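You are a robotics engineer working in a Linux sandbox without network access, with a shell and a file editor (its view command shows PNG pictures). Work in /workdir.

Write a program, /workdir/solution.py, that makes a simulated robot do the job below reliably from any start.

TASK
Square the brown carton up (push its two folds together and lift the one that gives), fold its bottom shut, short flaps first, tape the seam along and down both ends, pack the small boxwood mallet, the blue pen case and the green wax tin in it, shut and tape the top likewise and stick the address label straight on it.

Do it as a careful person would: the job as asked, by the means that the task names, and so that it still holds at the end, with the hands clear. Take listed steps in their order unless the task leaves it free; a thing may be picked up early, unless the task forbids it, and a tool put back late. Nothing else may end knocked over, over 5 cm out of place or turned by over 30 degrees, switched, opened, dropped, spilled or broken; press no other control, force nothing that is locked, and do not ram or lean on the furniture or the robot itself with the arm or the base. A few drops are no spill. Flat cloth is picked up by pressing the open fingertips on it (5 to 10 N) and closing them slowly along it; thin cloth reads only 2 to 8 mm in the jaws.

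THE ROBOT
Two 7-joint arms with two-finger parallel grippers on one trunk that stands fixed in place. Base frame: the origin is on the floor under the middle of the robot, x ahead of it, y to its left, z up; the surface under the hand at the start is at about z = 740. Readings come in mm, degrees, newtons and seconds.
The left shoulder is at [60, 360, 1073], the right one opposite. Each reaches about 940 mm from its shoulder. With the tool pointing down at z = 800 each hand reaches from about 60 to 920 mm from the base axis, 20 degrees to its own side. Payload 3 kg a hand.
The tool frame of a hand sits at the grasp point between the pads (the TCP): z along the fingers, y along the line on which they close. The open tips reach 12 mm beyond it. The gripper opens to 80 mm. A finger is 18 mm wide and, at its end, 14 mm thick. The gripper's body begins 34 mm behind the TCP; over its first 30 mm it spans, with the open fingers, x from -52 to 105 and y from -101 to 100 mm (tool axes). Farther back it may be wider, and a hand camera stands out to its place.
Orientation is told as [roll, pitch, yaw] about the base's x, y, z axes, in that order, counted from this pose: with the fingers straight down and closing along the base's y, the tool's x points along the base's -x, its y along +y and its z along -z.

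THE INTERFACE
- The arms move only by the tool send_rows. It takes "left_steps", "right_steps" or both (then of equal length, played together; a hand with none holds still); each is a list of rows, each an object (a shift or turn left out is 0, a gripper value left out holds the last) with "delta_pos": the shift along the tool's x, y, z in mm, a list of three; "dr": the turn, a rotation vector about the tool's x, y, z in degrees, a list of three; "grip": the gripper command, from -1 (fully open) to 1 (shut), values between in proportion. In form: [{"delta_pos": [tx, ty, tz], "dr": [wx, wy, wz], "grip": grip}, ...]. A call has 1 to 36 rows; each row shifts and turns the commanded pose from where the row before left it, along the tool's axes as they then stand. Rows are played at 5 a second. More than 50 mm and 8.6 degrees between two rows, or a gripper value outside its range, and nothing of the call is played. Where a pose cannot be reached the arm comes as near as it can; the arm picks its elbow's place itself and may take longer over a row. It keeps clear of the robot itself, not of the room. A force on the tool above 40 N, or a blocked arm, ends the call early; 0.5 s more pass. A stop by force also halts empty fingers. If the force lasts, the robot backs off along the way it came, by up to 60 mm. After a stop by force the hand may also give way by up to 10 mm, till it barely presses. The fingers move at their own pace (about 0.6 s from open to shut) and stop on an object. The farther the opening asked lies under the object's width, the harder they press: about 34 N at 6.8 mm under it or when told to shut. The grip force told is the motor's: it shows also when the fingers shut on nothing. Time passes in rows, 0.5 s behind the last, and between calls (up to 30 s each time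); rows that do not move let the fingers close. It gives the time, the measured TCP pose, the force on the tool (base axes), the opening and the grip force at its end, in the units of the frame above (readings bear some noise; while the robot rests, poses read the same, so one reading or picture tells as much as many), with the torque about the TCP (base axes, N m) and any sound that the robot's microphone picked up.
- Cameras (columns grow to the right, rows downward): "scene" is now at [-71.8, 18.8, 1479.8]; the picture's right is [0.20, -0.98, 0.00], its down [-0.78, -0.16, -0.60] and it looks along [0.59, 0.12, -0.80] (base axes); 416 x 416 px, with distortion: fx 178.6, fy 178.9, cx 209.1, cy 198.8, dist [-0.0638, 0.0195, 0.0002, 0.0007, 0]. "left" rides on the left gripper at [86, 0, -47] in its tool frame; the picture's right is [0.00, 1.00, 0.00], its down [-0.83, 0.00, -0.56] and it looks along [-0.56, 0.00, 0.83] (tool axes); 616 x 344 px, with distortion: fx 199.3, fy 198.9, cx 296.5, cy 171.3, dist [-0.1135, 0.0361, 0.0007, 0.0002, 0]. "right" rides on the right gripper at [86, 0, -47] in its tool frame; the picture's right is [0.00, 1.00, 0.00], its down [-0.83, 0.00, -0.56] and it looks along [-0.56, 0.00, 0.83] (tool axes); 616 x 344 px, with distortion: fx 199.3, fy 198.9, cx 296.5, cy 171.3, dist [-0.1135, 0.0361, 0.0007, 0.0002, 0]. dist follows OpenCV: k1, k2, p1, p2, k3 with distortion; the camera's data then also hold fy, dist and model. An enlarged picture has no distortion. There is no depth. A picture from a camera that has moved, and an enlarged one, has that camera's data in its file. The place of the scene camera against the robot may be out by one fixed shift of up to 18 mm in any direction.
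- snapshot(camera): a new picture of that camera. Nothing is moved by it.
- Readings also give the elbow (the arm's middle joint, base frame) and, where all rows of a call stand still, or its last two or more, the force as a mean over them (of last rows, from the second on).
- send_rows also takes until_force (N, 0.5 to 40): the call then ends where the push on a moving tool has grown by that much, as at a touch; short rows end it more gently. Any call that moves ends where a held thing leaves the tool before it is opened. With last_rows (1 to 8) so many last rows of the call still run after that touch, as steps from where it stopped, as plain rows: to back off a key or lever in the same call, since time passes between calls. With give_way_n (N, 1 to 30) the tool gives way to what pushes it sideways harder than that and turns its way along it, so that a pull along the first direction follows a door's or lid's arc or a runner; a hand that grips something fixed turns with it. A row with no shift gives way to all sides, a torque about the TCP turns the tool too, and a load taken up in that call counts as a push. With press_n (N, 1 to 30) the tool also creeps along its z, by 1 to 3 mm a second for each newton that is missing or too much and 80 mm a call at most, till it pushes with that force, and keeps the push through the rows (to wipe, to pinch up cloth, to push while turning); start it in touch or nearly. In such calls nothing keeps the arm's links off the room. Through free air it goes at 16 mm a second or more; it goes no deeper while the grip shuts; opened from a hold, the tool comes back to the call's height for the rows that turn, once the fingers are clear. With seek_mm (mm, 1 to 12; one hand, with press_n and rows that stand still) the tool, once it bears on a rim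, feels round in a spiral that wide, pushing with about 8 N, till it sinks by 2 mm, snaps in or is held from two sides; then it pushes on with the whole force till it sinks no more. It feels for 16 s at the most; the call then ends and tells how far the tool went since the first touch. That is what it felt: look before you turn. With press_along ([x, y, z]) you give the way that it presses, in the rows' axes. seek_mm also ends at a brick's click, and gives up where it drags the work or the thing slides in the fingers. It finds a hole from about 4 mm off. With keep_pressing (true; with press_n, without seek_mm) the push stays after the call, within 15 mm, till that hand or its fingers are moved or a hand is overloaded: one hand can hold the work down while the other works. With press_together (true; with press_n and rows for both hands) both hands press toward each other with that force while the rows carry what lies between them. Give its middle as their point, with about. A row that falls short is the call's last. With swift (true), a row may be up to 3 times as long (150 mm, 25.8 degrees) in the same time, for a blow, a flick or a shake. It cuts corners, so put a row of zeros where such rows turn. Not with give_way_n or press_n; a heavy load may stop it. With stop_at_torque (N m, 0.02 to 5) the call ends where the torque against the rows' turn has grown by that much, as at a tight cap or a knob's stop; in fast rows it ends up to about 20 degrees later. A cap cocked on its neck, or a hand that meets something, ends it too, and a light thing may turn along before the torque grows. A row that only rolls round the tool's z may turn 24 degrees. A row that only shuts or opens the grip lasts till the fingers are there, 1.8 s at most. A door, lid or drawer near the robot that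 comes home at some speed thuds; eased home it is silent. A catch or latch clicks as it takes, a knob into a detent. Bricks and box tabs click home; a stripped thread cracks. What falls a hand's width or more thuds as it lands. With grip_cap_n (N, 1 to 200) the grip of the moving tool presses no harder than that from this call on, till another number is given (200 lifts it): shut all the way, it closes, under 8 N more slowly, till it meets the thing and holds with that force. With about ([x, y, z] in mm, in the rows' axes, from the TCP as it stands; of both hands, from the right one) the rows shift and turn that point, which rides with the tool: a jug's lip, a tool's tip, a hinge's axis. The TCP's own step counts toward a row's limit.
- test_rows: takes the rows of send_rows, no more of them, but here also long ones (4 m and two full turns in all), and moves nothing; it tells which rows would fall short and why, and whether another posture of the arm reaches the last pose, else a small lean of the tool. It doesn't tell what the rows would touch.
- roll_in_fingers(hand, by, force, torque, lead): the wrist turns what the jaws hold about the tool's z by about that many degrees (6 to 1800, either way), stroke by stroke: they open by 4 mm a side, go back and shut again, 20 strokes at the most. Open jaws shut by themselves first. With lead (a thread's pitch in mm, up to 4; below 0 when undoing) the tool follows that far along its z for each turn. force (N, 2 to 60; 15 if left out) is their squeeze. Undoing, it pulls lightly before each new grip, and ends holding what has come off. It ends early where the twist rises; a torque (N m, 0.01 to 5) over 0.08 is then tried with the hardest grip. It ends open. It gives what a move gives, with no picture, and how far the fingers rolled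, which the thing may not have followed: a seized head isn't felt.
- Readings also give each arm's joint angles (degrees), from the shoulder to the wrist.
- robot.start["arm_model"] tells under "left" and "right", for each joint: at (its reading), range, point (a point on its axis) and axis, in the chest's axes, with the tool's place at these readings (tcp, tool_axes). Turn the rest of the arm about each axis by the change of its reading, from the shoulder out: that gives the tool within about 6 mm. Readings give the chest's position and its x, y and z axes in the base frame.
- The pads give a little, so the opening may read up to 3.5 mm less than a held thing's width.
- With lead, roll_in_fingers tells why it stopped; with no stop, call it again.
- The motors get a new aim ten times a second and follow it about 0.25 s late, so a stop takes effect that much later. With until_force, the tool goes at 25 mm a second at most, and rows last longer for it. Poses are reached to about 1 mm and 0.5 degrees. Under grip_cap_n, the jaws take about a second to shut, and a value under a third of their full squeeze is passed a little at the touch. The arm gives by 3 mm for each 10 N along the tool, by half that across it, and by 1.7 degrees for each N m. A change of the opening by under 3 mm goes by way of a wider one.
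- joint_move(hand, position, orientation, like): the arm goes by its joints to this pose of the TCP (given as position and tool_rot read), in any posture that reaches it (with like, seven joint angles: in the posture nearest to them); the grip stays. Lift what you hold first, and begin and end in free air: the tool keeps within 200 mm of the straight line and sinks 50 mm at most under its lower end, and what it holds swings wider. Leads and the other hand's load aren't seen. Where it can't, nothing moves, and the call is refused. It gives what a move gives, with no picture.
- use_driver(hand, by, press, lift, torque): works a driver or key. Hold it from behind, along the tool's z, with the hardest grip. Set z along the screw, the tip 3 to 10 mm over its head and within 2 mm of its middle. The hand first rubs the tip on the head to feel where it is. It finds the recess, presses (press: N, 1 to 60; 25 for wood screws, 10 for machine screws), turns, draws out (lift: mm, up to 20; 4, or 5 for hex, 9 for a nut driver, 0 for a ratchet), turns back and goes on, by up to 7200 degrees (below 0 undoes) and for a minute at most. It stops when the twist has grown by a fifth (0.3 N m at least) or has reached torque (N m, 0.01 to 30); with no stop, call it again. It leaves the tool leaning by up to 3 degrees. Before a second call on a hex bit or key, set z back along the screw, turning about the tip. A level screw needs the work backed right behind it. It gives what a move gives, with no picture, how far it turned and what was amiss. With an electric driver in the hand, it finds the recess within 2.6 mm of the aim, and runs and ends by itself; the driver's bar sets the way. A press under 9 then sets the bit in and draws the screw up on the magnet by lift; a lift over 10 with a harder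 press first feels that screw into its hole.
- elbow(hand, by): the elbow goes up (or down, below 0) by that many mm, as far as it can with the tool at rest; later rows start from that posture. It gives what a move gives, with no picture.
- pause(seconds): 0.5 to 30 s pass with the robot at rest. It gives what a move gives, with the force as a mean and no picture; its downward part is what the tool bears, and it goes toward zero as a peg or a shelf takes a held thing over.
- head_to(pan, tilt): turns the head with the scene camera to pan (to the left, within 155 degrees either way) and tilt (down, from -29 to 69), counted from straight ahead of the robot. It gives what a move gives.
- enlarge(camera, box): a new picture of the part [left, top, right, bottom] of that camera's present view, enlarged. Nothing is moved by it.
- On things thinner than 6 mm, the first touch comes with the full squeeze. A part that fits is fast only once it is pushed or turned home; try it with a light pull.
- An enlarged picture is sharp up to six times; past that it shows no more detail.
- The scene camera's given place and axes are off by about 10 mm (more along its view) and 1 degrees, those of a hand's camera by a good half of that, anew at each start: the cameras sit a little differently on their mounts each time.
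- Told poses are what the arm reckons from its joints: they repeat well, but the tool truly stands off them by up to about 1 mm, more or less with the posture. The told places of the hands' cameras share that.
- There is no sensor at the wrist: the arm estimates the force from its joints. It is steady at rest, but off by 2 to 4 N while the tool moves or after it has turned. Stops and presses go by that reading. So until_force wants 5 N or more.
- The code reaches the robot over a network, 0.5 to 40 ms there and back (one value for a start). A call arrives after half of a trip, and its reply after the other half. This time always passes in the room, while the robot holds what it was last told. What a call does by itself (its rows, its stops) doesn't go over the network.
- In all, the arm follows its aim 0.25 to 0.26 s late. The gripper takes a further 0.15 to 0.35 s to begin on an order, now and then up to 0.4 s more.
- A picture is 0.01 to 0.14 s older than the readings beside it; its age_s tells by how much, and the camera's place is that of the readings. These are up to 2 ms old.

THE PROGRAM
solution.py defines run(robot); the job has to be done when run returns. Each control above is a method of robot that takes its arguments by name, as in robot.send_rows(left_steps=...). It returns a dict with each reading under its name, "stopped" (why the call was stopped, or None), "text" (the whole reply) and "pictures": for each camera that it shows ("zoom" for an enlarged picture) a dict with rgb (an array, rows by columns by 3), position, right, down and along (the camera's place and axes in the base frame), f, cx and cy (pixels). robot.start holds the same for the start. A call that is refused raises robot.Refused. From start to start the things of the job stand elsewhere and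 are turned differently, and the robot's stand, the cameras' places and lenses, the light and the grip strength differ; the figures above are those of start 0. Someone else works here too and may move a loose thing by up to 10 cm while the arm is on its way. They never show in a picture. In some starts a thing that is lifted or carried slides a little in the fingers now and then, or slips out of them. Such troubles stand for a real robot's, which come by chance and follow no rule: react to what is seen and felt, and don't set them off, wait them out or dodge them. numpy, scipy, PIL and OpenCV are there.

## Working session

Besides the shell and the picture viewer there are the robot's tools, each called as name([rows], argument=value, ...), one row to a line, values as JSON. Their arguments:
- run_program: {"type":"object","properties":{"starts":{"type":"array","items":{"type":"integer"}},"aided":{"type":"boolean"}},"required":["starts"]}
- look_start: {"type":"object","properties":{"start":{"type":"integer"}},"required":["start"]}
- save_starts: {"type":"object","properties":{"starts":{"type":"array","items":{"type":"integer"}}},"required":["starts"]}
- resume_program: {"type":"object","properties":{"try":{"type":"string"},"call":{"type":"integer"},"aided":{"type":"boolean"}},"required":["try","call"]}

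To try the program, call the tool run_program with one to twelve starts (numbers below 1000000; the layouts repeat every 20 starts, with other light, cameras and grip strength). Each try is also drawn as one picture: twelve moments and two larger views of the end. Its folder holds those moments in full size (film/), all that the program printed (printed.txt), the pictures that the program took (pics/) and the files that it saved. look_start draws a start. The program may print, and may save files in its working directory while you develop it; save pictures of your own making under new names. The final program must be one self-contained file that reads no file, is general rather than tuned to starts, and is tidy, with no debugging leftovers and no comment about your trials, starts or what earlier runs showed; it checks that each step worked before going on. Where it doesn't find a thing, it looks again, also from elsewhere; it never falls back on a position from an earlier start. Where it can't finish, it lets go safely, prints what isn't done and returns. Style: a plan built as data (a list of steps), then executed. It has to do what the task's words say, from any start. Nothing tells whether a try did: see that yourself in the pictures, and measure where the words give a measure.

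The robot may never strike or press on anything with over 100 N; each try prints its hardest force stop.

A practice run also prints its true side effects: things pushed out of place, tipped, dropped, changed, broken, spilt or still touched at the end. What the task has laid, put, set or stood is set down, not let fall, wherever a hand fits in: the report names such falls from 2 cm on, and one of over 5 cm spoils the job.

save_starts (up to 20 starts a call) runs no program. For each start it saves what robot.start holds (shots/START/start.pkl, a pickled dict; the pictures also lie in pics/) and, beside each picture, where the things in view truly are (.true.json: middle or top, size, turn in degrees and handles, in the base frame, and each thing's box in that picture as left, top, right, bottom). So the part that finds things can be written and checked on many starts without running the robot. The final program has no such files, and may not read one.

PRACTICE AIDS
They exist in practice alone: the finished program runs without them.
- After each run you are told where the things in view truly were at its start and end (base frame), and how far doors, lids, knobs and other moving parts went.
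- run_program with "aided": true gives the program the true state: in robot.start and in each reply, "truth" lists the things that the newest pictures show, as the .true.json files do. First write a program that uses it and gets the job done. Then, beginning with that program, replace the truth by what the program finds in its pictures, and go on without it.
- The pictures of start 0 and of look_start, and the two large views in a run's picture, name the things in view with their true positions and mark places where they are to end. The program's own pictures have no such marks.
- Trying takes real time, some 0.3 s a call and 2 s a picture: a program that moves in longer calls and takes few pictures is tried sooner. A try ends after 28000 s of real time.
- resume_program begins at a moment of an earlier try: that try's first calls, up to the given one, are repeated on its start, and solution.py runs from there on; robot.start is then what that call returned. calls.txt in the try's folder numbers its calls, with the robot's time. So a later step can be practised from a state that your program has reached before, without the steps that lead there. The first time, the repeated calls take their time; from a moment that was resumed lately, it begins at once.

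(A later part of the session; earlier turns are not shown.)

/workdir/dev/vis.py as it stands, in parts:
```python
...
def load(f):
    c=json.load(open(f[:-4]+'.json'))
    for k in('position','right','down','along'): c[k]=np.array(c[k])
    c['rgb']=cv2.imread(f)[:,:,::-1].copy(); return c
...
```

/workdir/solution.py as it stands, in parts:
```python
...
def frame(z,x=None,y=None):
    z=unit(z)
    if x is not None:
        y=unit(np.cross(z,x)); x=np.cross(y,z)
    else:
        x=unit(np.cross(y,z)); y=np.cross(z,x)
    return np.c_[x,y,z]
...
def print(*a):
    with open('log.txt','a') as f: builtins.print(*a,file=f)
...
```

```bash
mkdir -p /workdir/src; cd /workdir
cat > src/a_core.py <<'E'
"""Squares a flat carton up, tapes its bottom, packs it, tapes its top and labels it.

Lengths are in mm, angles in degrees, forces in N. Heights in a Place count from the table.
"""
from collections import namedtuple

import cv2
import numpy as np
from scipy import ndimage, optimize
from scipy.spatial.transform import Rotation

# ---------------------------------------------------------------- geometry

X, Y, Z = np.eye(3)
TABLE = 740.0
HANDS = ("left", "right")
SIDE = {"left": 1, "right": -1}
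FINGERS_DOWN = np.diag([-1.0, 1.0, -1.0])


class Failed(Exception):
    """A step did not work."""


def vec(*values):
    return np.array(values, float)


def unit(v):
    return np.asarray(v, float) / np.linalg.norm(v)


def sin(angle):
    return np.sin(np.radians(angle))


def cos(angle):
    return np.cos(np.radians(angle))


def heading(v):
    return np.degrees(np.arctan2(v[1], v[0]))


def wrap(angle, period=360):
    return (angle + period / 2) % period - period / 2


def rot(axis, angle):
    return Rotation.from_rotvec(unit(axis) * np.radians(angle)).as_matrix()


def turn_between(a, b):
    """The rotation vector that takes axes a to axes b, in a's own axes."""
    return Rotation.from_matrix(a.T @ b).as_rotvec(degrees=True)


def tool_axes(camera_side, lean=0.0):
    """Fingers down, hand camera toward camera_side, the wrist leaning that way by lean."""
    upright = np.column_stack([camera_side, np.cross(camera_side, Z), -Z])
    return rot(np.cross(Z, camera_side), lean) @ upright


class Pose(namedtuple("Pose", "p R gap", defaults=(None,))):
    """Place and axes of a tool, with the opening of its fingers (None: as it is)."""

    def plus(self, shift):
        return self._replace(p=self.p + shift)

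    def with_gap(self, gap):
        return self._replace(gap=gap)

    def toward(self, other, share):
        turn = Rotation.from_rotvec(share * turn_between(self.R, other.R), degrees=True)
        return Pose(self.p + share * (other.p - self.p), self.R @ turn.as_matrix(), other.gap)


class Place:
    """A level frame on the table. Calling it takes a Pose in it to the base frame."""

    def __init__(self, x, y, yaw=0.0):
        self.x, self.y, self.yaw = float(x), float(y), float(yaw)
        self.p, self.R = vec(x, y, TABLE), rot(Z, yaw)

    def __call__(self, pose):
        return Pose(self.at(pose.p), self.R @ pose.R, pose.gap)

    def at(self, points):
        return self.p + np.asarray(points, float) @ self.R.T

    def moved(self, x=0.0, y=0.0, yaw=0.0):
        return Place(*self.at((x, y, 0))[:2], self.yaw + yaw)


# ---------------------------------------------------------------- the arms

class ArmModel:
    """Kinematics of one arm, used to ask for postures with the elbow up."""

    def __init__(self, model, chest, chest_axes):
        self.at, self.range = np.array(model["at"]), np.array(model["range"])
        self.points = chest + np.array(model["point"]) @ chest_axes
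        self.axes = np.array(model["axis"]) @ chest_axes
        self.tcp = chest + np.array(model["tcp"]) @ chest_axes
        self.tool = (np.array(model["tool_axes"]) @ chest_axes).T

    def forward(self, joints):
        """The tool's pose and the Jacobian (metres and radians) at these joint angles."""
        R, t, lines = np.eye(3), np.zeros(3), []
        for point, axis, angle in zip(self.points, self.axes, joints - self.at):
            lines.append((R @ point + t, R @ axis))
            turn = rot(axis, angle)
            R, t = R @ turn, t + R @ (point - turn @ point)
        tcp = R @ self.tcp + t
        jacobian = np.array([np.r_[np.cross(a, tcp - p) / 1000, a] for p, a in lines]).T
        return Pose(tcp, R @ self.tool), jacobian

    def posture(self, goal):
        """Joint angles that reach goal without a twist of the upper arm."""
        joints = vec(0, 0, 0, 130, 0, 55, -45)
        joints[0] = heading(goal.p - self.points[0]) * np.sign(self.axes[0][2])
        begin = self.forward(joints)[0]
        for share in np.minimum(np.arange(1, 17) / 12, 1):
            aim = begin.toward(goal, share)
            now, jacobian = self.forward(joints)
            jacobian[:, 2] = 0
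            error = np.r_[(aim.p - now.p) / 1000, np.radians(now.R @ turn_between(now.R, aim.R))]
            joints += np.degrees(jacobian.T @ np.linalg.solve(jacobian @ jacobian.T + 1e-4 * np.eye(6), error))
        return joints

    def margin(self, goal):
        """How far the posture for goal stays from the nearest joint limit."""
        joints = self.posture(goal)
        miss = np.linalg.norm(self.forward(joints)[0].p - goal.p)
        return np.minimum(joints - self.range[:, 0], self.range[:, 1] - joints).min() - miss


class Arms:
    """Moves the hands through poses of the base frame and keeps the last readings."""

    def __init__(self, robot):
        self.robot, self.now, self.heard = robot, robot.start, []
        self.aim = {hand: self.pose(hand) for hand in HANDS}
        chest = np.array(self.now["chest position"]), np.array(self.now["chest axes"])
        self.model = {hand: ArmModel(robot.start["arm_model"][hand], *chest) for hand in HANDS}

    def pose(self, hand):
        turn = Rotation.from_euler("xyz", self.now[hand + "_tool_rot"], degrees=True)
        return Pose(vec(*self.now[hand + "_position"]), turn.as_matrix() @ FINGERS_DOWN)

    def force(self, hand):
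        return vec(*self.now[hand + "_wrist_force"])

    def gap(self, hand):
        return self.now[hand + "_finger_gap"]

    def call(self, name, **arguments):
        reply = getattr(self.robot, name)(**arguments)
        if "left_position" in reply:
            self.now = reply
        for line in reply["text"].splitlines():
            if line.startswith("heard:"):
                self.heard += [sound.strip() for sound in line[6:].split(",")]
        return reply

    def wait(self, seconds):
        self.call("pause", seconds=seconds)

    def try_move(self, left=None, right=None, step=40.0, turn=8.0, dwell=0, **options):
        """Takes each hand through its pose or list of poses. Returns why it stopped early, or None."""
        ways = {hand: [self.aim[hand]] + ([way] if isinstance(way, Pose) else list(way))
                for hand, way in zip(HANDS, (left, right)) if way is not None}
        rows = []
        for i in range(1, len(next(iter(ways.values())))):
            legs = {hand: way[i - 1:i + 1] for hand, way in ways.items()}
            count = 1 + int(max(max(np.linalg.norm(b.p - a.p) / step, np.linalg.norm(turn_between(a.R, b.R)) / turn)
                                for a, b in legs.values()) - 1e-6)
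            rows += [{hand: a.toward(b, k / count) for hand, (a, b) in legs.items()} for k in range(1, count + 1)]
        rows += rows[-1:] * dwell
        for first in range(0, len(rows), 36):
            stopped = self._send(rows[first:first + 36], options)
            if stopped:
                return stopped
        return None

    def _send(self, rows, options):
        steps = {hand: [] for hand in rows[0]}
        for row in rows:
            for hand, pose in row.items():
                last, self.aim[hand] = self.aim[hand], pose.with_gap(None)
                steps[hand].append({"delta_pos": (last.R.T @ (pose.p - last.p)).tolist(),
                                    "dr": turn_between(last.R, pose.R).tolist()})
                if pose.gap is not None:
                    steps[hand][-1]["grip"] = float(np.clip(1 - pose.gap / 40, -1, 1))
        stopped = self.call("send_rows", **{hand + "_steps": s for hand, s in steps.items()}, **options)["stopped"]
        for hand in HANDS:
            miss = np.linalg.norm(self.pose(hand).p - self.aim[hand].p)
            short = hand in steps and miss > 4 + 0.5 * np.linalg.norm(self.force(hand))
            if stopped or short:
                self.aim[hand] = self.pose(hand)
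            if short and not stopped:
                return f"the {hand} hand fell {miss:.0f} mm short"
        return stopped

    def move(self, left=None, right=None, **options):
        stopped = self.try_move(left, right, **options)
        if stopped:
            raise Failed(stopped)

    def go(self, hand, way, **options):
        self.move(**{hand: way}, **options)

    def shift(self, hand, by, **options):
        self.go(hand, self.aim[hand].plus(by), **options)

    def grip(self, hand, gap):
        self.go(hand, self.aim[hand].with_gap(gap))

    def untwist(self, hand):
        """Brings the elbow back up if it has drifted to one side. The hand must be in free air."""
        if abs(self.now[hand + "_joint angles"][2]) > 25:
            aim = self.aim[hand]
            angles = Rotation.from_matrix(aim.R @ FINGERS_DOWN).as_euler("xyz", degrees=True)
            try:
                self.call("joint_move", hand=hand, position=aim.p.tolist(), orientation=angles.tolist(),
                          like=self.model[hand].posture(aim).tolist())
            except self.robot.Refused:
                return
            self.aim[hand] = self.pose(hand)
E
cat > src/c_skills.py <<'E'


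# ---------------------------------------------------------------- the carton

HALF_LENGTH, HALF_WIDTH = 122.0, 87.0   # from the middle to the walls' middle planes
CARD, FLAP = 3.5, 85.0
RIM_UPSIDE_DOWN, RIM_UPRIGHT = 187.0, 104.0   # height of the upper long flaps' creases
SHORT_DROP = 4.0                              # the short flaps' creases lie this much lower


def on_flap(out, crease, angle, lean, reach, off=0.0, inside=False):
    """Both fingertips on a flap that is folded inward by angle, reach from its crease."""
    side = -1 if inside else 1
    along, normal = Z * cos(angle) - out * sin(angle), side * (Z * sin(angle) + out * cos(angle))
    R = tool_axes(out, lean)
    contacts = [(reach, R @ vec(-9 * side, 0, 12)), (reach - 18, R @ vec(9 * side, 0, 12)),
                (FLAP, R @ vec(-9 * side, 0, 12 - FLAP + reach))]
    distance, corner = min(contacts, key=lambda contact: normal @ contact[1])
    return Pose(crease + distance * along - corner + (CARD / 2 + off) * normal, R, 60)


def on_long_flap(hand, rim, angle, off=0.0, inside=False):
    out = SIDE[hand] * Y
    lean, reach = (20, 65) if inside else (35, np.interp(angle, [-53, -15, 40], [68, 72, 60]))
    return on_flap(out, HALF_WIDTH * out + rim * Z, angle, lean, reach, off, inside)


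def on_short_flap(hand, rim, angle, off=0.0):
    out = -SIDE[hand] * X
    return on_flap(out, HALF_LENGTH * out + (rim - SHORT_DROP) * Z, angle, 15, 62, off)


def sweep(first, last, step=5.0):
    return np.linspace(first, last, int(np.ceil(abs(last - first) / step)) + 1)


def both(arms, place, way, **options):
    """Moves both hands; way(hand) gives a hand's poses in place."""
    arms.move(*([place(pose) for pose in way(hand)] for hand in HANDS), **options)


def hover(arms, height, **goals):
    """Takes hands over their goals without going below height, and sets their elbows right."""
    ways = {}
    for hand, goal in goals.items():
        begin, end = (pose.plus(Z * max(0, TABLE + height - pose.p[2])) for pose in (arms.aim[hand], goal))
        # The wrist has a stop; it turns by way of the middle of its range.
        middle = 180 - SIDE[hand] * 70
        a, b = (wrap(heading(np.cross(pose.R[:, 1], -Z)) - middle) for pose in (begin, end))
        half = begin.toward(end, 0.5)
        if abs(a - b) > 150:
            half = half._replace(R=tool_axes(rot(Z, middle + (a + b) / 2) @ X))
        ways[hand] = [begin, half, end]
    arms.move(**ways, step=48, turn=8.5)
    for hand in goals:
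        arms.untwist(hand)


def spread_long_flaps(arms, box, rim):
    def way(hand):
        def at(angle, off=0.0):
            return on_long_flap(hand, rim, angle, off, inside=True)
        return ([at(0, 14)] + [at(a) for a in sweep(0, -98)] + [at(-98)] * 6
                + [at(a, 4) for a in sweep(-95, -45, 10)] + [at(-45, 4).plus(70 * Z)])

    hover(arms, rim + 125, **{hand: box(way(hand)[0]) for hand in HANDS})
    both(arms, box, way)


def fold_short_flaps(arms, box, rim):
    hover(arms, rim + 125, **{hand: box(on_short_flap(hand, rim, 0, 18)) for hand in HANDS})
    both(arms, box, lambda hand: [on_short_flap(hand, rim, 0, 18)]
         + [on_short_flap(hand, rim, a) for a in sweep(0, 110)])
    arms.wait(15)
    both(arms, box, lambda hand: [on_short_flap(hand, rim, a, 4) for a in sweep(105, 55, 10)]
         + [on_short_flap(hand, rim, 55, 4).plus(70 * Z)])


def fold_long_flaps(arms, box, rim):
    def halfway(hand):
        beside = on_long_flap(hand, rim, -53, 15)
        return [box(pose) for pose in [beside.plus(33 * SIDE[hand] * Y), beside]
                + [on_long_flap(hand, rim, a) for a in sweep(-53, 45)]]

    on_shorts = box(Pose(vec(0, 30, rim - 6), tool_axes(Y), 80))
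    hover(arms, rim + 110, left=on_shorts, right=halfway("right")[0])
    arms.move(on_shorts.plus(50 * Z), halfway("right")[0])
    arms.move(on_shorts, halfway("right")[1], step=8)
    arms.go("right", halfway("right")[2:])
    arms.go("left", box(Pose(vec(0, 45, rim + 90), tool_axes(Y), 60)), step=15)
    hover(arms, rim + 110, left=halfway("left")[0])
    arms.go("left", halfway("left"))
    both(arms, box, lambda hand: [on_long_flap(hand, rim, a) for a in sweep(50, 92)])
    arms.wait(10)
    both(arms, box, lambda hand: [on_long_flap(hand, rim, a, 4) for a in sweep(85, 40)]
         + [on_long_flap(hand, rim, 40, 4).plus(60 * Z)])


# ---------------------------------------------------------------- the tape gun

# The gun's frame as it lies: x toward its head, y toward the side of its roll.
GUN_GRIP = Pose(vec(-42, -17, 31), tool_axes(-X, -10))
ROLLER, ROLLER_RADIUS = vec(141.5, -50.5, 29), 12.0


def holding_gun(x, z, pitch):
    """The hand that has the roller at (x, z) over the seam, the gun's head pitched down by pitch."""
    head = rot(Y, pitch) @ X
    axes = np.column_stack([head, np.cross(-Y, head), -Y])
    return Pose(vec(x, 0, z) + axes @ (GUN_GRIP.p - ROLLER), axes @ GUN_GRIP.R)


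def take_gun(arms, gun):
    grip = gun(GUN_GRIP)
    hover(arms, 300, right=grip.with_gap(52))
    arms.go("right", grip.plus(40 * Z))
    arms.go("right", grip, step=15)
    arms.grip("right", 0)
    arms.shift("right", 20 * Z, step=5)
    arms.shift("right", 270 * Z)


def put_gun_back(arms, gun):
    grip = gun(GUN_GRIP)
    arms.go("right", grip.plus(290 * Z))
    arms.go("right", grip.plus(15 * Z))
    arms.go("right", grip, step=4)
    arms.grip("right", 52)
    arms.shift("right", 200 * Z)


def press_flaps(arms, box, rim):
    """The left hand holds both long flaps shut, one fingertip on each."""
    R = tool_axes(-X, 20)

    def at(angle):
        tip = vec(-55, 0, rim + 57 * cos(angle) + CARD / 2 * sin(angle))
        return box(Pose(tip - R @ vec(9, 0, 12), R, min(80, 2 * (HALF_WIDTH - 57 * sin(angle)))))

    hover(arms, rim + 110, left=at(55))
    arms.go("left", [at(55).plus(25 * Z)] + [at(a) for a in sweep(55, 96, 4)], dwell=3)


def turn_over(arms, box, goal):
    """Squeezes the long walls between the fingertips of both hands and rolls the carton over."""
    def squeeze(hand, height, lean, camera_up, off=-3.5):
        out = SIDE[hand] * Y
        R = tool_axes(-out, -lean) if camera_up else tool_axes(out, lean)
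        edge = R @ vec(9 if camera_up else -9, 0, 12)
        return Pose((HALF_WIDTH + CARD / 2 + off) * out + height * Z - edge, R, 80)

    def rolled(hand, angle):
        level = squeeze(hand, 230, 90, True)
        return level._replace(R=rot(Y, -angle) @ level.R)

    hover(arms, 260, **{hand: box(squeeze(hand, 110, 50, True, 40)) for hand in HANDS})
    both(arms, box, lambda hand: [squeeze(hand, 110, 50, True, 15)])
    both(arms, box, lambda hand: [squeeze(hand, 110, 50, True)], step=3, dwell=2)
    both(arms, box, lambda hand: [squeeze(hand, 130, 50, True)], step=6)
    both(arms, box, lambda hand: [squeeze(hand, 130 + 2.5 * (a - 50), a, True) for a in sweep(50, 90, 4)])
    both(arms, box, lambda hand: [rolled(hand, a) for a in sweep(0, 180, 6)])
    both(arms, goal, lambda hand: [rolled(hand, 180)], step=10, turn=2)
    both(arms, goal, lambda hand: [squeeze(hand, 112 + (a - 30) / 0.6, a, False) for a in sweep(90, 30, 4)])
    both(arms, goal, lambda hand: [squeeze(hand, 95, 30, False)], step=3, dwell=2)
    both(arms, goal, lambda hand: [squeeze(hand, 97, 30, False, 25)], step=8)
    both(arms, goal, lambda hand: [squeeze(hand, 230, 30, False, 30)])
E
cat > dev/dbg.py <<'E'


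# ======== DEV ONLY
import builtins, json
def log(*a):
    with open('log.txt','a') as f: builtins.print(*a,file=f)
_call=Arms.call
def T(arms): return {t['name'].replace('brown carton ',''):t for t in arms.now.get('truth',[])}
def I(v): return str(np.round(v).astype(int).tolist()).replace(' ','')
def call(self,name,**k):
    import inspect
    r=_call(self,name,**k); self.n=getattr(self,'n',0)+1
    with open('replies.jsonl','a') as f: f.write(json.dumps({'call':name,**{k:v for k,v in r.items() if k not in('pictures','text')},'tail':r['text'].split('head pan, tilt')[-1]},default=str)+'\n')
    if name in('snapshot','enlarge'): return r
    fn=[f.function for f in inspect.stack(0)[1:] if f.function not in('_send','try_move','move','go','shift','grip','both','wait','call')][0]
    l=self.now; t=T(self); s=f"{self.n} {fn[:12]} t{l['clock']:.0f}"
    for h in HANDS:
        if h+'_steps' in k or k.get('hand')==h: s+=f" {h[0]}{I(l[h+'_position'])} F{I(l[h+'_wrist_force'])} g{l[h+'_finger_gap']:.0f}"
        elif np.linalg.norm(l[h+'_wrist_force'])>6: s+=f" {h[0]}F{I(l[h+'_wrist_force'])}"
        q=np.array(l[h+'_joint angles']); m=self.model[h]
        if (h+'_steps' in k and np.minimum(q-m.range[:,0],m.range[:,1]-q).min()<4) or k.get('hand')==h: s+=' q'+I(q)
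    old=getattr(self,'seen',{}); new={}
    if 'brown carton' in t: c=t['brown carton']; new['C']=f"{I(c['centre'])}y{c['yaw']:.0f}t{c['tilt']:.0f}"
    for n in sorted(t):
        if 'now' in t[n] and n not in('back wall','right wall'): new[''.join(w[0] for w in n.split()[:2])]=f":{t[n]['now']:.0f}"
    s+=''.join(f' {a}{b}' for a,b in new.items() if old.get(a)!=b); self.seen={**old,**new}
    tail=[x for x in r['text'].split('head pan, tilt')[-1].split('\n')[1:] if not x.startswith('stops so far')]
    log(s,' / '.join(tail)[:200])
    return r
Arms.call=call
_init=Arms.__init__
def init(self,robot):
    if 'arm_model' not in robot.start: robot.start['arm_model']=ARM_MODEL
    _init(self,robot)
Arms.__init__=init
def truth(arms,cam='scene'): arms.call('snapshot',camera=cam); return T(arms)
def true_box(arms):
    t=truth(arms); c=t['brown carton']; yaw=wrap(c['yaw'],180)
    if 'inside' in t: return Place(*t['inside']['top'][:2],yaw)
    return Place(*((vec(*c['centre'])+t['back wall']['centre'])/2)[:2],yaw)
def _proj(c,P):
    P=np.atleast_2d(P)-c['position']; x=P@c['right']/(P@c['along']); y=P@c['down']/(P@c['along'])
    if 'dist' in c:
        k1,k2,p1,p2,k3=c['dist']; r2=x*x+y*y; g=1+k1*r2+k2*r2*r2
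        x,y=x*g,y*g
    return np.c_[c['cx']+c['f']*x,c['cy']+c.get('fy',c['f'])*y]
def szoom(arms,P,half=45):
    if not hasattr(arms,'sc'): arms.sc=arms.call('snapshot',camera='scene')['pictures']['scene']
    x,y=_proj(arms.sc,vec(*P))[0]
    return arms.call('enlarge',camera='scene',box=[int(x-half),int(y-half),int(x+half),int(y+half)])
E
cat > dev/mk <<'E'
#!/bin/bash
cd /workdir; cat src/*.py > solution.py
if [ -n "$1" ]; then
python3 -c "
import pickle;print('ARM_MODEL=',pickle.load(open('shots/0/start.pkl','rb'))['arm_model'])" >> solution.py
cat dev/dbg.py >> solution.py; cat "$@" >> solution.py; fi
python3 -m py_compile solution.py
E
chmod +x dev/mk; sed -n '34,40p' runs/024_start0/calls.txt
dev/mk - <<'E'
def run(robot):
    arms=Arms(robot); rim=RIM_UPSIDE_DOWN; truth(arms)
    arms.shift('right',vec(0,0,8)); arms.shift('right',vec(55,45,0),step=15); arms.shift('right',vec(0,0,-8),step=3)
    arms.grip('right',28); arms.shift('right',70*Z); arms.shift('right',-120*Y)
    box=true_box(arms); log(box.p,box.yaw); box=Place(box.x,box.y,box.yaw-1.5)
    spread_long_flaps(arms,box,rim); fold_short_flaps(arms,box,rim); fold_long_flaps(arms,box,rim)
    gun=Place(419,-416,10); take_gun(arms,gun)
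    arms.shift('left',vec(0,100,50))
    box=true_box(arms); log(box.p,box.yaw)
    G=lambda x,z,p: box(holding_gun(x,rim+z,p))
    arms.go('right',G(110,0,80).plus(-220*Y)); arms.untwist('right')
    press_flaps(arms,box,rim)
    arms.go('right',[G(150,-20,80).plus(-130*Y),G(150,-45,80)])
    arms.go('right',G(127,-45,80),step=3,dwell=4)
    arms.go('right',G(127,-4,80),step=6,dwell=2)
    arms.go('right',[G(122+(12-7*cos(a))*cos(a),2+10*sin(a),80) for a in sweep(0,90,15)],dwell=2)
    arms.go('right',G(60,10,80),step=8,dwell=2)
    arms.shift('left',vec(-10,0,30),step=8); arms.shift('left',vec(-20,0,40))
    R=tool_axes(Y,35); hold=box(Pose(vec(20,62,rim+CARD/2)-R@vec(9,0,12),R,80))
    arms.go('left',[hold.plus(vec(-70,60,60)),hold.plus(vec(0,15,15))]); arms.go('left',[hold.plus(5*Z),hold.plus(-7*Z)],step=5,dwell=2)
    arms.go('right',[G(x,10,p) for x,p in zip(np.linspace(60,-120,20),np.linspace(80,42,20))],dwell=2)
    arms.go('right',[G(-121-10*sin(a),10*cos(a),42) for a in sweep(15,90,15)],dwell=2)
    for z in(-15,-30,-47): arms.go('right',G(-128,z,42),step=5,dwell=2)
    szoom(arms,box.at((-120,0,rim)))
    for p in range(47,75,5):
        arms.go('right',G(-128-max(0,27*sin(p)-11*cos(p)-12),-47,p),turn=1.5,dwell=2)
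        if 'snap' in arms.heard: break
    arms.shift('right',-15*X,step=4); arms.shift('right',-15*X,step=4)
    szoom(arms,box.at((-120,0,rim)))
E
```

```text
34 72.0 s send_rows
35 75.8 s send_rows
36 77.0 s send_rows
37 80.7 s send_rows
38 84.8 s send_rows
39 85.9 s send_rows
40 85.9 s snapshot
```

resume_program(try="024_start0", call=39, aided=true)

```text
start 0: the program ran to its end; ended at 240 s after 62 calls; force stops 0; side effects: order box front bottom is still touched; order gun is still touched; picture: runs/035_start0/film.png
truly, at the start (base frame, mm): brown carton middle [410.0, -5.0, 742.0], turned -90.0 degrees; small boxwood mallet middle [299.0, 252.0, 765.0], turned 0.0 degrees; brown carton inside top [365.0, -5.0, 828.0], turned -90.0 degrees; blue pen case middle [463.0, 255.0, 752.0], turned -88.0 degrees; green wax tin middle [385.0, 210.0, 752.0], turned -90.0 degrees; address label middle [570.0, 235.0, 815.0], turned -90.0 degrees; brown carton left wall middle [410.0, 30.0, 749.0], turned to 2.0 degrees (shut 90.0, open 0.0); brown carton left bottom flap middle [320.0, 30.0, 749.0], turned to 0.0 degrees (shut 90.0, open 0.0); brown carton left top flap middle [500.0, 30.0, 749.0], turned to 0.0 degrees (shut 90.0, open 0.0); brown carton front bottom flap middle [316.0, -5.0, 742.0], turned to 0.0 degrees (shut 90.0, open 0.0); brown carton front top flap middle [504.0, -5.0, 742.0], turned to 0.0 degrees (shut 90.0, open 0.0); brown carton back wall middle [410.0, -175.0, 752.0], turned to 178.0 degrees (shut 90.0, open 0.0); label feeder middle [596.0, 235.0, 777.0], turned -90.0 degrees; brown carton back bottom flap middle [316.0, -175.0, 752.0], turned to 0.0 degrees (shut 90.0, open 0.0); brown carton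 back top flap middle [504.0, -175.0, 752.0], turned to 0.0 degrees (shut 90.0, open 0.0)
truly, at the end (base frame, mm): brown carton middle [547.0, 76.0, 876.0], turned 179.0 degrees; small boxwood mallet middle [299.0, 252.0, 765.0], turned 0.0 degrees; brown carton inside top [546.0, -11.0, 921.0], turned 179.0 degrees; blue pen case middle [463.0, 255.0, 752.0], turned -88.0 degrees; green wax tin middle [385.0, 210.0, 752.0], turned -90.0 degrees; address label middle [571.0, 263.0, 815.0], turned -101.0 degrees; brown carton front bottom flap middle [546.0, 33.0, 927.0], turned to 90.3 degrees (shut 90.0, open 0.0); blue tape gun middle [405.0, -5.0, 1059.0], turned 7.0 degrees; brown carton left bottom flap middle [624.0, -12.0, 923.0], turned to 90.1 degrees (shut 90.0, open 0.0); brown carton back bottom flap middle [544.0, -54.0, 927.0], turned to 90.2 degrees (shut 90.0, open 0.0); brown carton right bottom flap middle [467.0, -9.0, 923.0], turned to 90.1 degrees (shut 90.0, open 0.0); brown carton front top flap middle [547.0, 75.0, 783.0], turned to 1.1 degrees (shut 90.0, open 0.0); brown carton right wall middle [423.0, -9.0, 876.0], turned to 89.8 degrees (shut 90.0, open 0.0); brown carton back top flap middle [544.0, -96.0, 783.0], turned to 2.5 degrees (shut 90.0, open 0.0); brown carton right top flap middle [424.0, -8.0, 786.0], turned to 0.0 degrees (shut 90.0, open 0.0); label feeder middle [596.0, 258.0, 777.0], turned -101.0 degrees
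truly, parts that move: brown carton left wall turns from 90 (shut) to 0 (open) degrees: 2 at the start, 2 to 89.9 on the way, 89.8 at the end; brown carton left bottom flap turns from 90 (shut) to 0 (open) degrees: 0 at the start, 0 to 113.4 on the way, 90.1 at the end; brown carton left top flap turns from 90 (shut) to 0 (open) degrees: 0 at the start, 0 to 1.3 on the way, 1.1 at the end; brown carton front bottom flap turns from 90 (shut) to 0 (open) degrees: 0 at the start, -49.9 to 90.3 on the way, 90.3 at the end; brown carton front top flap turns from 90 (shut) to 0 (open) degrees: 0 at the start, 0 to 3.8 on the way, 1.1 at the end; brown carton back wall turns from 90 (shut) to 0 (open) degrees: 178 at the start, 90.2 to 178 on the way, 90.2 at the end; brown carton back bottom flap turns from 90 (shut) to 0 (open) degrees: 0 at the start, -51.7 to 90.3 on the way, 90.2 at the end; brown carton back top flap turns from 90 (shut) to 0 (open) degrees: 0 at the start, 0 to 2.5 on the way, 2.5 at the end
```

```bash
cd /workdir; dev/out 4; tail -5 $(dev/last)/printed.txt
```

```text
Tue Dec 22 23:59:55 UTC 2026
2 run t87 r[499,-145,1013] F[0,1,0] g3 C[499,27,882]y-180t89 bb:-1 fb:0 ft:1 lb:-0 lt:1 lw:86 rb:0 rt:0 
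3 run t88 r[554,-100,1013] F[0,0,0] g3 C[553,72,882]y-180t89 
4 run t90 r[554,-100,1008] F[-2,-1,7] g3 C[554,74,881]y-180t90 bb:0 lw:87 
5 run t91 r[554,-100,1008] F[0,-1,2] g28 C[550,74,876]y-180t90 lb:0 
6 run t92 r[554,-100,1074] F[0,0,0] g28 
7 run t93 r[554,-220,1075] F[2,1,2] g28 
[550. -13. 740.] 0
9 hover t96 l[552,47,1052] F[3,-1,-1] g60 r[548,-73,1049] F[1,1,1] g60 
10 spread_long_ t104 l[554,111,1026] F[3,-2,-2] g60 r[547,-138,1023] F[0,1,2] g60 C[550,73,876]y178t90 bb:-52 fb:-50 lw:88 
11 spread_long_ t105 l[553,112,1062] F[3,-2,-1] g60 r[546,-138,1059] F[-1,1,2] g60 
12 hover t108 l[397,-9,1051] F[0,0,0] g60 r[703,-17,1047] F[0,-1,2] g60 
13 untwist t110 l[396,-9,1052] F[0,0,1] g60 q[48,-11,2,137,-15,45,59] 
14 fold_short_f t116 l[476,-11,926] F[0,0,6] g60 r[624,-15,922] F[1,1,6] g60 C[551,75,876]y179t90 lb:113 lw:89 rb:106 
15 fold_short_f t131 rb:107 
16 fold_short_f t133 l[464,-10,1042] F[1,-1,0] g60 r[636,-15,1039] F[0,2,0] g60 C[552,75,876]y179t90 lb:68 rb:64 
17 hover t137 l[552,17,1037] F[3,-2,-3] g80 r[544,-216,1034] F[0,1,1] g60 
18 fold_long_fl t138 l[551,17,971] F[1,-1,-1] g80 r[544,-216,953] F[-1,2,1] g60 C[549,75,876]y179t90 rb:66 
19 fold_long_fl t140 l[552,17,923] F[3,-2,1] g80 r[545,-183,952] F[0,1,1] g60 C[548,75,876]y179t90 lb:102 rb:101 
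20 fold_long_fl t144 r[548,-73,973] F[-1,0,5] g60 C[548,76,876]y179t90 bb:46 ft:2 lb:103 rb:102 
21 fold_long_fl t146 l[551,32,1017] F[3,-1,-2] g60 C[548,77,876]y179t90 bb:45 lb:86 rb:88 
22 hover t148 l[555,190,1037] F[3,0,-3] g60 ft:3 
23 fold_long_fl t154 l[552,47,978] F[3,-2,3] g60 fb:46 ft:1 lb:87 lw:90 rb:87 
24 fold_long_fl t156 l[552,31,945] F[3,1,4] g60 r[549,-58,944] F[-1,0,11] g60 bb:90 fb:88 ft:2 lb:90 rb:90 
25 fold_long_fl t167 rF[-1,-1,11] fb:89 
26 fold_long_fl t170 l[553,54,1041] F[3,-1,-4] g60 r[548,-80,1038] F[1,2,0] g60 C[547,77,876]y179t90 bb:48 fb:49 lb:87 rb:87 
27 hover t173 r[379,-439,1039] F[1,2,1] g52 
28 take_gun t175 r[378,-439,810] F[1,1,2] g52 
29 take_gun t176 r[378,-440,769] F[1,1,1] g52 
30 take_gun t178 r[378,-440,769] F[0,2,4] g22 
31 take_gun t179 r[377,-440,789] F[2,-1,-3] g22 
32 take_gun t182 r[380,-440,1059] F[-1,1,-4] g22 
33 run t183 l[552,154,1092] F[3,-3,-2] g60 
[546.  -9. 740.] -1
35 run t187 r[657,-233,1110] F[3,0,0] g22 
36 hover t190 l[496,-8,1037] F[0,0,1] g80 
37 press_flaps t195 l[495,-10,943] F[0,-1,14] g75 C[547,80,876]y179t90 bb:90 fb:90 ft:4 lb:90 rb:90 
38 run t197 lF[1,1,12] r[696,-14,1065] F[3,2,0] g22 C[547,75,876]y179t90 ft:0 
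39 run t200 lF[-1,2,12] r[676,-14,1066] F[8,1,0] g22 ft:1 
40 run t202 lF[-2,0,12] r[676,-14,1106] F[7,1,0] g22 heard: rip, rip
41 run t204 lF[-1,1,11] r[670,-13,1124] F[6,1,7] g22 heard: rip
42 run t207 lF[2,1,12] r[607,-11,1126] F[4,1,14] g27 
43 run t208 l[485,-8,967] F[0,-1,0] g60 rF[4,0,14] C[547,76,876]y179t90 
44 run t209 l[465,-9,1008] F[1,0,-1] g60 rF[4,2,15] 
45 run t213 l[567,68,959] F[2,-2,-2] g80 rF[4,1,14] 
46 run t215 l[567,52,943] F[0,-1,15] g80 rF[3,2,14] 
47 run t220 lF[-1,0,14] r[311,-7,1084] F[3,2,6] g23 heard: rip, rip, rip, rip
48 run t222 lF[0,0,13] r[300,-5,1076] F[2,0,12] g24 
49 run t224 lF[0,0,14] r[302,-6,1062] F[1,1,13] g26 heard: rip
50 run t225 lF[0,-1,13] r[303,-6,1046] F[2,2,13] g28 
51 run t227 lF[-1,0,13] r[303,-5,1030] F[1,3,15] g31 heard: rip
54 run t229 lF[0,-1,13] r[316,-5,1040] F[3,1,15] g31 
55 run t231 lF[0,-2,13] r[327,-5,1048] F[2,2,18] g32 heard: rip
56 run t232 lF[-1,-1,12] r[340,-6,1056] F[1,2,21] g33 
57 run t234 lF[0,-1,12] r[354,-6,1064] F[-1,1,26] g34 
58 run t236 lF[-1,1,13] r[369,-6,1069] F[0,-2,29] g35 C[547,77,876]y179t90 ft:2 heard: rip
59 run t238 lF[-1,1,13] r[383,-6,1074] F[-1,0,33] g37 
60 run t239 lF[0,1,13] r[369,-7,1073] F[6,0,26] g37 
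61 run t240 lF[1,-1,13] r[354,-7,1072] F[5,1,26] g38 C[547,76,876]y179t90 ft:1 
101 240.4 s enlarge
```

View /workdir/view/m.png

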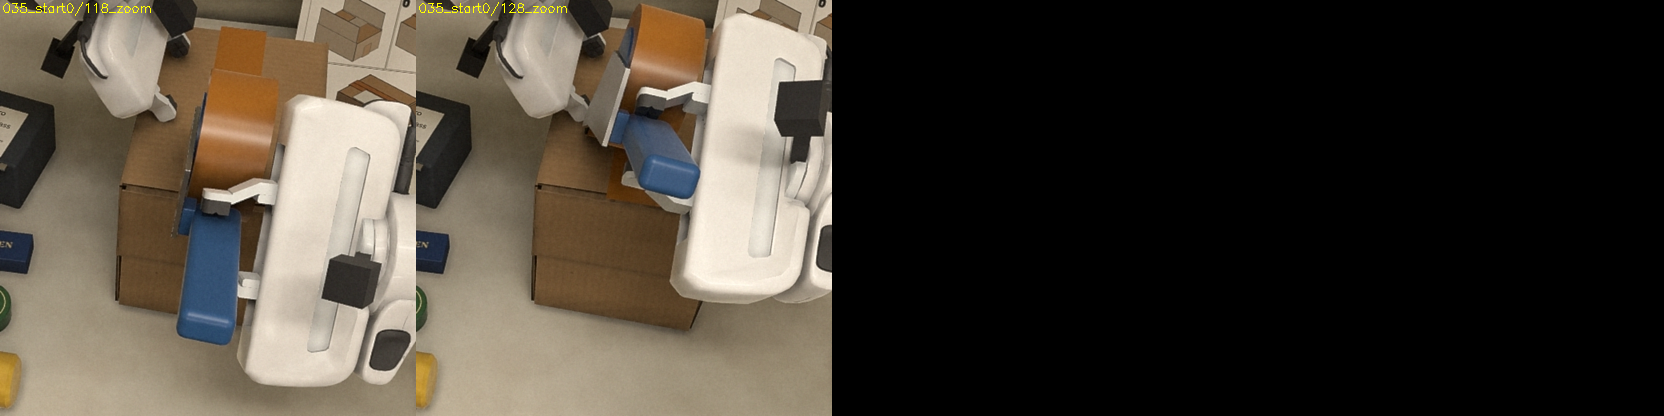

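```bash
cd /workdir; cat > dev/gunlog.py <<'E'
import json,sys,numpy as np
from scipy.spatial.transform import Rotation as R
for i,l in enumerate(open(sys.argv[1]+'/replies.jsonl'),1):
    r=json.loads(l)
    g=[t for t in r.get('truth',[]) if 'gun' in t['name']]
    if g and 'right_position' in r and 15<r['right_finger_gap']<45 and r['call']=='send_rows' and 'handles' in g[0]:
        M=R.from_euler('xyz',r['right_tool_rot'],degrees=True).as_matrix()@np.diag([-1,1,-1]); p=np.array(r['right_position'])
        print(i,r['right_position'],'c',(M.T@(g[0]['centre']-p)).round(1),'h',(M.T@(g[0]['handles'][0]-p)).round(1),'F',r['right_wrist_force'],'T',r['right_wrist_torque'],r['right_finger_gap'],r['right_finger_force'])
E
python3 dev/gunlog.py runs/035_start0; python3 dev/gunlog.py runs/033_start0
```

```text
30 [377.9, -439.9, 769.1] c [-44.   17.5  -8.1] h [47.7  0.2  9. ] F [0.5, 1.6, 3.7] T [0.2, 0.7, 0.13] 22.0 33.6
31 [377.2, -439.9, 789.2] c [-44.7  17.4  -8. ] h [48.   0.2  9. ] F [1.5, -0.6, -3.3] T [0.16, 0.84, 0.08] 22.0 34.1
32 [380.1, -439.7, 1058.6] c [-43.6  16.3  -8.4] h [48.3 -0.9  8.4] F [-0.8, 0.7, -3.6] T [0.1, 0.46, 0.19] 22.0 34.1
33 [380.2, -439.8, 1058.5] c [-43.5  16.4  -8.4] h [48.4 -0.8  8.3] F [0.4, 0.9, -3.4] T [0.14, 0.56, 0.17] 22.0 34.1
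35 [656.9, -232.7, 1109.8] c [-44.6  17.8  -8.6] h [48.2  0.3  8. ] F [2.9, 0.5, 0.1] T [0.13, 0.67, 0.44] 22.0 33.7
36 [656.8, -232.5, 1110.1] c [-43.9  18.   -8.7] h [47.9  0.4  7.7] F [1.9, 2.6, 0.3] T [0.15, 0.69, 0.42] 22.0 34.2
37 [656.7, -232.7, 1110.1] c [-43.8  17.1  -8.5] h [47.9  0.5  7.9] F [2.4, 2.1, 0.6] T [0.06, 0.69, 0.42] 22.0 34.4
38 [696.2, -13.9, 1064.8] c [-43.6  17.6  -8.3] h [48.   1.   8.1] F [3.3, 1.6, -0.2] T [0.15, 0.54, 0.54] 22.0 34.0
39 [675.7, -13.6, 1065.5] c [-44.1  17.8  -8.5] h [47.9 -0.1  7.7] F [7.7, 1.4, 0.0] T [0.1, -0.2, 0.51] 22.0 33.8
40 [675.8, -14.0, 1105.8] c [-43.3  17.9  -9. ] h [48.5 -0.2  8.2] F [6.7, 0.9, 0.3] T [-0.05, -0.17, 0.34] 22.0 33.9
41 [669.8, -12.6, 1123.8] c [-44.1  18.3  -8.7] h [48.4  0.2  7.9] F [5.8, 0.7, 7.0] T [-0.06, 0.21, 0.44] 22.0 34.0
42 [606.8, -11.1, 1125.7] c [-41.5  28.4  -7.5] h [ 43.6 -10.3   7.3] F [3.7, 0.8, 13.7] T [-0.12, -0.16, 0.39] 27.0 34.0
43 [606.8, -10.9, 1125.7] c [-41.4  28.5  -7.7] h [ 43.6 -10.3   7.2] F [3.7, 0.3, 14.5] T [-0.15, -0.13, 0.4] 27.0 34.1
44 [606.8, -10.9, 1125.8] c [-41.5  28.5  -7.8] h [ 43.5 -10.3   7.2] F [4.2, 1.5, 15.1] T [-0.2, -0.12, 0.45] 27.0 34.2
45 [606.5, -10.7, 1125.8] c [-41.5  28.7  -8. ] h [ 43.7 -11.    7.1] F [3.9, 1.3, 14.5] T [-0.23, -0.1, 0.36] 27.0 34.1
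46 [606.4, -10.8, 1125.7] c [-41.5  28.8  -8. ] h [ 43.7 -10.9   7.2] F [3.2, 1.7, 13.8] T [-0.16, -0.07, 0.3] 27.0 34.4
47 [311.3, -6.8, 1084.0] c [-45.2  20.4  -8.3] h [44.8 -3.9  8.9] F [2.6, 2.0, 5.8] T [0.05, 0.15, 0.49] 23.0 33.6
48 [300.1, -5.0, 1076.2] c [-44.9  21.7  -9.2] h [45.  -5.1  8.4] F [2.3, 0.2, 12.4] T [-0.03, -0.85, 0.5] 23.8 33.9
49 [302.4, -5.6, 1061.7] c [-41.4  25.5  -7.9] h [45.8 -8.9  9. ] F [0.7, 1.3, 13.0] T [-0.14, -1.02, 0.43] 25.6 34.3
50 [302.9, -6.0, 1046.5] c [-38.7  29.6  -7.1] h [ 44.8 -14.    8.2] F [2.0, 1.7, 13.4] T [-0.12, -1.21, 0.44] 28.1 34.1
51 [302.8, -5.1, 1029.8] c [-36.1  32.9  -6.4] h [ 43.9 -18.    7. ] F [1.0, 2.6, 15.1] T [-0.21, -1.48, 0.39] 30.6 34.0
54 [315.7, -5.2, 1039.5] c [-35.9  33.2  -6.2] h [ 43.  -19.3   6.9] F [2.6, 1.1, 14.6] T [-0.11, -1.62, 0.51] 31.3 34.1
55 [327.1, -5.4, 1047.9] c [-35.4  34.9  -6.1] h [ 41.6 -20.4   6.1] F [1.6, 1.6, 17.6] T [-0.28, -1.76, 0.34] 32.0 34.4
56 [339.8, -5.7, 1056.2] c [-34.9  36.2  -5.5] h [ 41.6 -20.7   5.1] F [0.7, 1.7, 20.8] T [-0.26, -2.09, 0.43] 32.8 33.6
57 [353.5, -5.5, 1064.0] c [-34.2  36.5  -5.4] h [ 40.3 -21.9   4.6] F [-1.0, 1.0, 26.1] T [-0.26, -2.51, 0.2] 33.5 33.3
58 [368.6, -6.5, 1069.1] c [-33.8  38.8  -4.2] h [ 38.7 -22.7   3.3] F [0.5, -1.6, 28.7] T [-0.4, -3.07, 0.14] 35.3 34.1
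59 [383.0, -6.2, 1074.5] c [-33.1  39.7  -3.3] h [ 37.1 -23.6   1.8] F [-0.9, -0.1, 32.9] T [-0.17, -3.43, 0.1] 36.7 33.8
60 [369.3, -6.7, 1072.7] c [-32.6  40.8  -2.9] h [ 36.3 -24.5   0.3] F [5.8, -0.3, 26.1] T [0.08, -3.22, 0.34] 37.4 34.4
61 [353.6, -7.2, 1071.9] c [-32.9  41.5  -2.7] h [ 35.7 -24.2  -0. ] F [5.1, 0.9, 26.4] T [0.12, -3.1, 0.32] 37.8 34.1
2 [589.0, -55.8, 1142.3] c [-60.2  17.3   0.7] h [32.7  0.8  0.8] F [2.7, 1.5, 3.2] T [0.08, 0.96, 0.57] 22.0 34.2
3 [589.0, -56.0, 1142.4] c [-60.3  17.2   0.9] h [32.6  0.9  1. ] F [3.2, 0.9, 3.4] T [0.03, 0.98, 0.62] 22.0 34.0
5 [588.6, -55.7, 1142.5] c [-60.5  17.4   0.7] h [32.5  0.4  0.7] F [3.4, 1.3, 3.5] T [0.1, 0.91, 0.56] 22.0 34.1
6 [588.8, -55.8, 1142.4] c [-60.4  17.3   0.7] h [32.6  0.1  0.8] F [4.0, 1.2, 3.8] T [0.07, 0.85, 0.61] 22.0 33.9
7 [527.2, -56.3, 1145.4] c [-60.4  17.5   1.4] h [33.   0.6  1.2] F [4.9, 1.7, 6.8] T [0.06, 0.56, 0.54] 22.0 33.7
8 [437.5, -56.3, 1138.4] c [-60.8  16.8   1.5] h [32.5 -0.   1.2] F [3.8, 2.1, 7.3] T [0.09, 0.2, 0.52] 22.0 34.2
9 [350.2, -56.8, 1119.5] c [-61.   16.2   0.9] h [32.5  0.2  1.7] F [4.1, 1.3, 4.9] T [0.28, 0.24, 0.59] 22.0 34.0
10 [276.1, -56.2, 1094.2] c [-60.7  17.5   1.1] h [32.6  0.   1.2] F [3.2, 1.6, 2.8] T [0.14, 0.44, 0.43] 22.0 33.6
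11 [241.1, -56.2, 1084.5] c [-60.6  18.4   0.2] h [32.6  0.5  0.2] F [3.2, 1.9, 4.4] T [-0.02, 0.44, 0.52] 22.0 34.2
12 [241.0, -56.2, 1084.4] c [-60.6  18.6   0.3] h [32.6  0.7  0.2] F [3.6, 1.7, 4.2] T [-0.01, 0.39, 0.52] 22.0 34.3
13 [241.0, -56.2, 1084.4] c [-60.6  18.6   0.3] h [32.6  0.7  0.2] F [3.5, 2.0, 4.3] T [0.01, 0.41, 0.54] 22.0 34.0
14 [241.0, -56.2, 1084.4] c [-60.6  18.6   0.3] h [32.6  0.7  0.2] F [3.5, 1.9, 4.3] T [-0.01, 0.41, 0.52] 22.0 34.0
15 [241.0, -56.2, 1084.4] c [-60.6  18.6   0.3] h [32.6  0.7  0.2] F [3.6, 2.1, 4.4] T [-0.04, 0.42, 0.54] 22.0 33.6
16 [241.0, -56.2, 1084.4] c [-60.6  18.6   0.3] h [32.6  0.7  0.2] F [3.7, 2.1, 4.6] T [-0.04, 0.43, 0.54] 22.0 32.9
17 [240.8, -56.3, 1084.3] c [-60.7  18.6   0.4] h [32.4  0.9  0.3] F [3.7, 1.9, 4.4] T [-0.03, 0.39, 0.52] 22.0 34.4
18 [240.7, -56.3, 1084.1] c [-60.7  18.9   0.4] h [33.3  0.6  0.3] F [4.0, 2.5, 5.0] T [-0.07, 0.33, 0.57] 22.0 34.2
19 [240.7, -56.3, 1084.1] c [-60.7  18.9   0.4] h [33.3  0.6  0.3] F [3.9, 2.1, 4.9] T [-0.08, 0.35, 0.56] 22.0 34.3
20 [240.7, -56.3, 1084.1] c [-60.7  18.9   0.4] h [33.3  0.6  0.3] F [4.1, 2.1, 4.7] T [-0.05, 0.34, 0.57] 22.0 34.2
23 [240.7, -56.3, 1084.1] c [-60.7  18.9   0.4] h [33.3  0.6  0.3] F [3.9, 2.2, 4.7] T [-0.04, 0.36, 0.55] 22.0 34.1
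24 [240.7, -56.3, 1084.1] c [-60.7  18.9   0.4] h [33.3  0.6  0.3] F [4.0, 2.3, 4.4] T [-0.02, 0.35, 0.57] 22.0 34.5
25 [252.1, -55.9, 1033.9] c [-46.5  43.8   0.7] h [ 28.4 -14.1   1. ] F [2.0, 1.5, 17.0] T [-0.06, -2.01, 0.68] 33.1 33.9
26 [267.5, -56.5, 1042.7] c [-45.1  46.3   0.1] h [ 28.4 -14.6   0.7] F [3.7, -1.0, 17.4] T [-0.07, -2.21, 0.36] 34.6 33.8
27 [282.7, -55.6, 1050.2] c [-44.8  48.2   0.5] h [ 26.6 -15.    0.7] F [1.6, 1.5, 21.5] T [0.19, -2.5, 0.73] 36.0 34.1
28 [298.9, -55.9, 1056.2] c [-42.6  50.3  -0.2] h [ 25.8 -15.8   1. ] F [0.4, 2.9, 24.3] T [0.16, -2.87, 0.66] 37.4 34.0
30 [284.5, -55.8, 1054.4] c [-40.2  55.2  -0.3] h [ 22.9 -16.9  -0.1] F [5.8, 0.5, 27.4] T [-0.25, -3.9, 0.34] 41.4 33.8
31 [265.0, -56.0, 1055.4] c [-39.5  55.1   0.1] h [ 22.5 -16.6  -0. ] F [6.3, 0.0, 23.6] T [0.05, -3.77, 0.43] 41.8 34.4
33 [265.7, -96.7, 1071.5] c [-39.7  55.6  -0.4] h [ 22.2 -16.7   0.7] F [2.4, 3.4, 11.2] T [0.28, -0.99, 0.68] 41.8 33.9
```

```bash
cd /workdir
python3 - <<'E'
s=open('src/c_skills.py').read()
s=s.replace('''def turn_over(''','''def feel_for_top(arms, at):
    """Lowers the roller, at(z), step by step; returns the z at which it first touches."""
    z = 6.0
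    arms.go("right", at(z), step=5, dwell=3)
    free = arms.force("right")[2]
    while z > -12:
        z -= 1.5
        arms.go("right", at(z), dwell=2)
        push = arms.force("right")[2] - free
        if push > 2.5:
            return z + 0.22 * push
    raise Failed("the roller does not meet the flaps")


def run_tape(arms, box, rim):
    wall, top = HALF_LENGTH + CARD / 2 + ROLLER_RADIUS, rim + CARD / 2 + ROLLER_RADIUS
    longer = 0.0

    def gun(x, z, pitch):
        return box(holding_gun(x - longer * cos(pitch), z + longer * sin(pitch), pitch))

    press_flaps(arms, box, rim)
    arms.go("right", [gun(wall + 14, rim - 20, 80).plus(-130 * Y), gun(wall + 14, rim - 45, 80)])
    arms.go("right", gun(wall - 7, rim - 45, 80), step=3, dwell=3)
    arms.go("right", gun(wall - 7, rim - 5, 80), step=6, dwell=1)
    arms.go("right", [gun(wall - 4, rim + 6, 76), gun(wall - 12, top + 6, 68)], step=5, turn=2)
    longer = feel_for_top(arms, lambda z: gun(114, top + z, 68)) / sin(68)
    arms.go("right", gun(66, top - 1.3, 70), step=6, dwell=1)

    R = tool_axes(Y, 35)
    hold = box(Pose(vec(20, 62, rim + CARD / 2) - R @ vec(9, 0, 12), R, 80))
    arms.shift("left", vec(-10, 0, 30), step=10)
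    arms.go("left", [arms.aim["left"].plus(vec(-20, 0, 40)), hold.plus(vec(-70, 60, 60)), hold.plus(vec(0, 15, 15))])
    arms.go("left", [hold.plus(5 * Z), hold.plus(-7 * Z)], step=5, dwell=1)

    arms.go("right", [gun(x, top - np.interp(x, [-60, 66], [2.5, 1.3]), np.interp(x, [-100, 66], [41, 70]))
                      for x in sweep(60, -120, 9)], dwell=1)
    arms.go("right", [gun(-wall - 2, rim + 9, 41), gun(-wall - 5, rim - 4, 41)], step=4, dwell=2)
    arms.go("right", gun(-wall + 5, rim - 6, 41), step=3, dwell=2)
    arms.go("right", gun(-wall + 5, rim - 47, 41), step=5, dwell=2)
    szoom(arms,box.at((-120,0,rim)))
    for p in range(46,80,5):
        arms.go('right',gun(-wall+5-max(0,27*sin(p)-11*cos(p)-12),rim-47,p),turn=1.5,dwell=2)
        if 'snap' in arms.heard: break
    arms.shift('right',-15*X,step=4); arms.shift('right',-15*X,step=4)
    szoom(arms,box.at((-120,0,rim)))


def turn_over(''')
s=s.replace('''    R = tool_axes(-X, 20)

    def at(angle):
        tip = vec(-55,''','''    R = tool_axes(-X, 25)

    def at(angle):
        tip = vec(-75,''')
open('src/c_skills.py','w').write(s)
E
dev/mk - <<'E'
def run(robot):
    arms=Arms(robot); rim=RIM_UPSIDE_DOWN
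    box=true_box(arms); log(box.p,box.yaw)
    run_tape(arms,box,rim)
E
```

```text
(no output)
```

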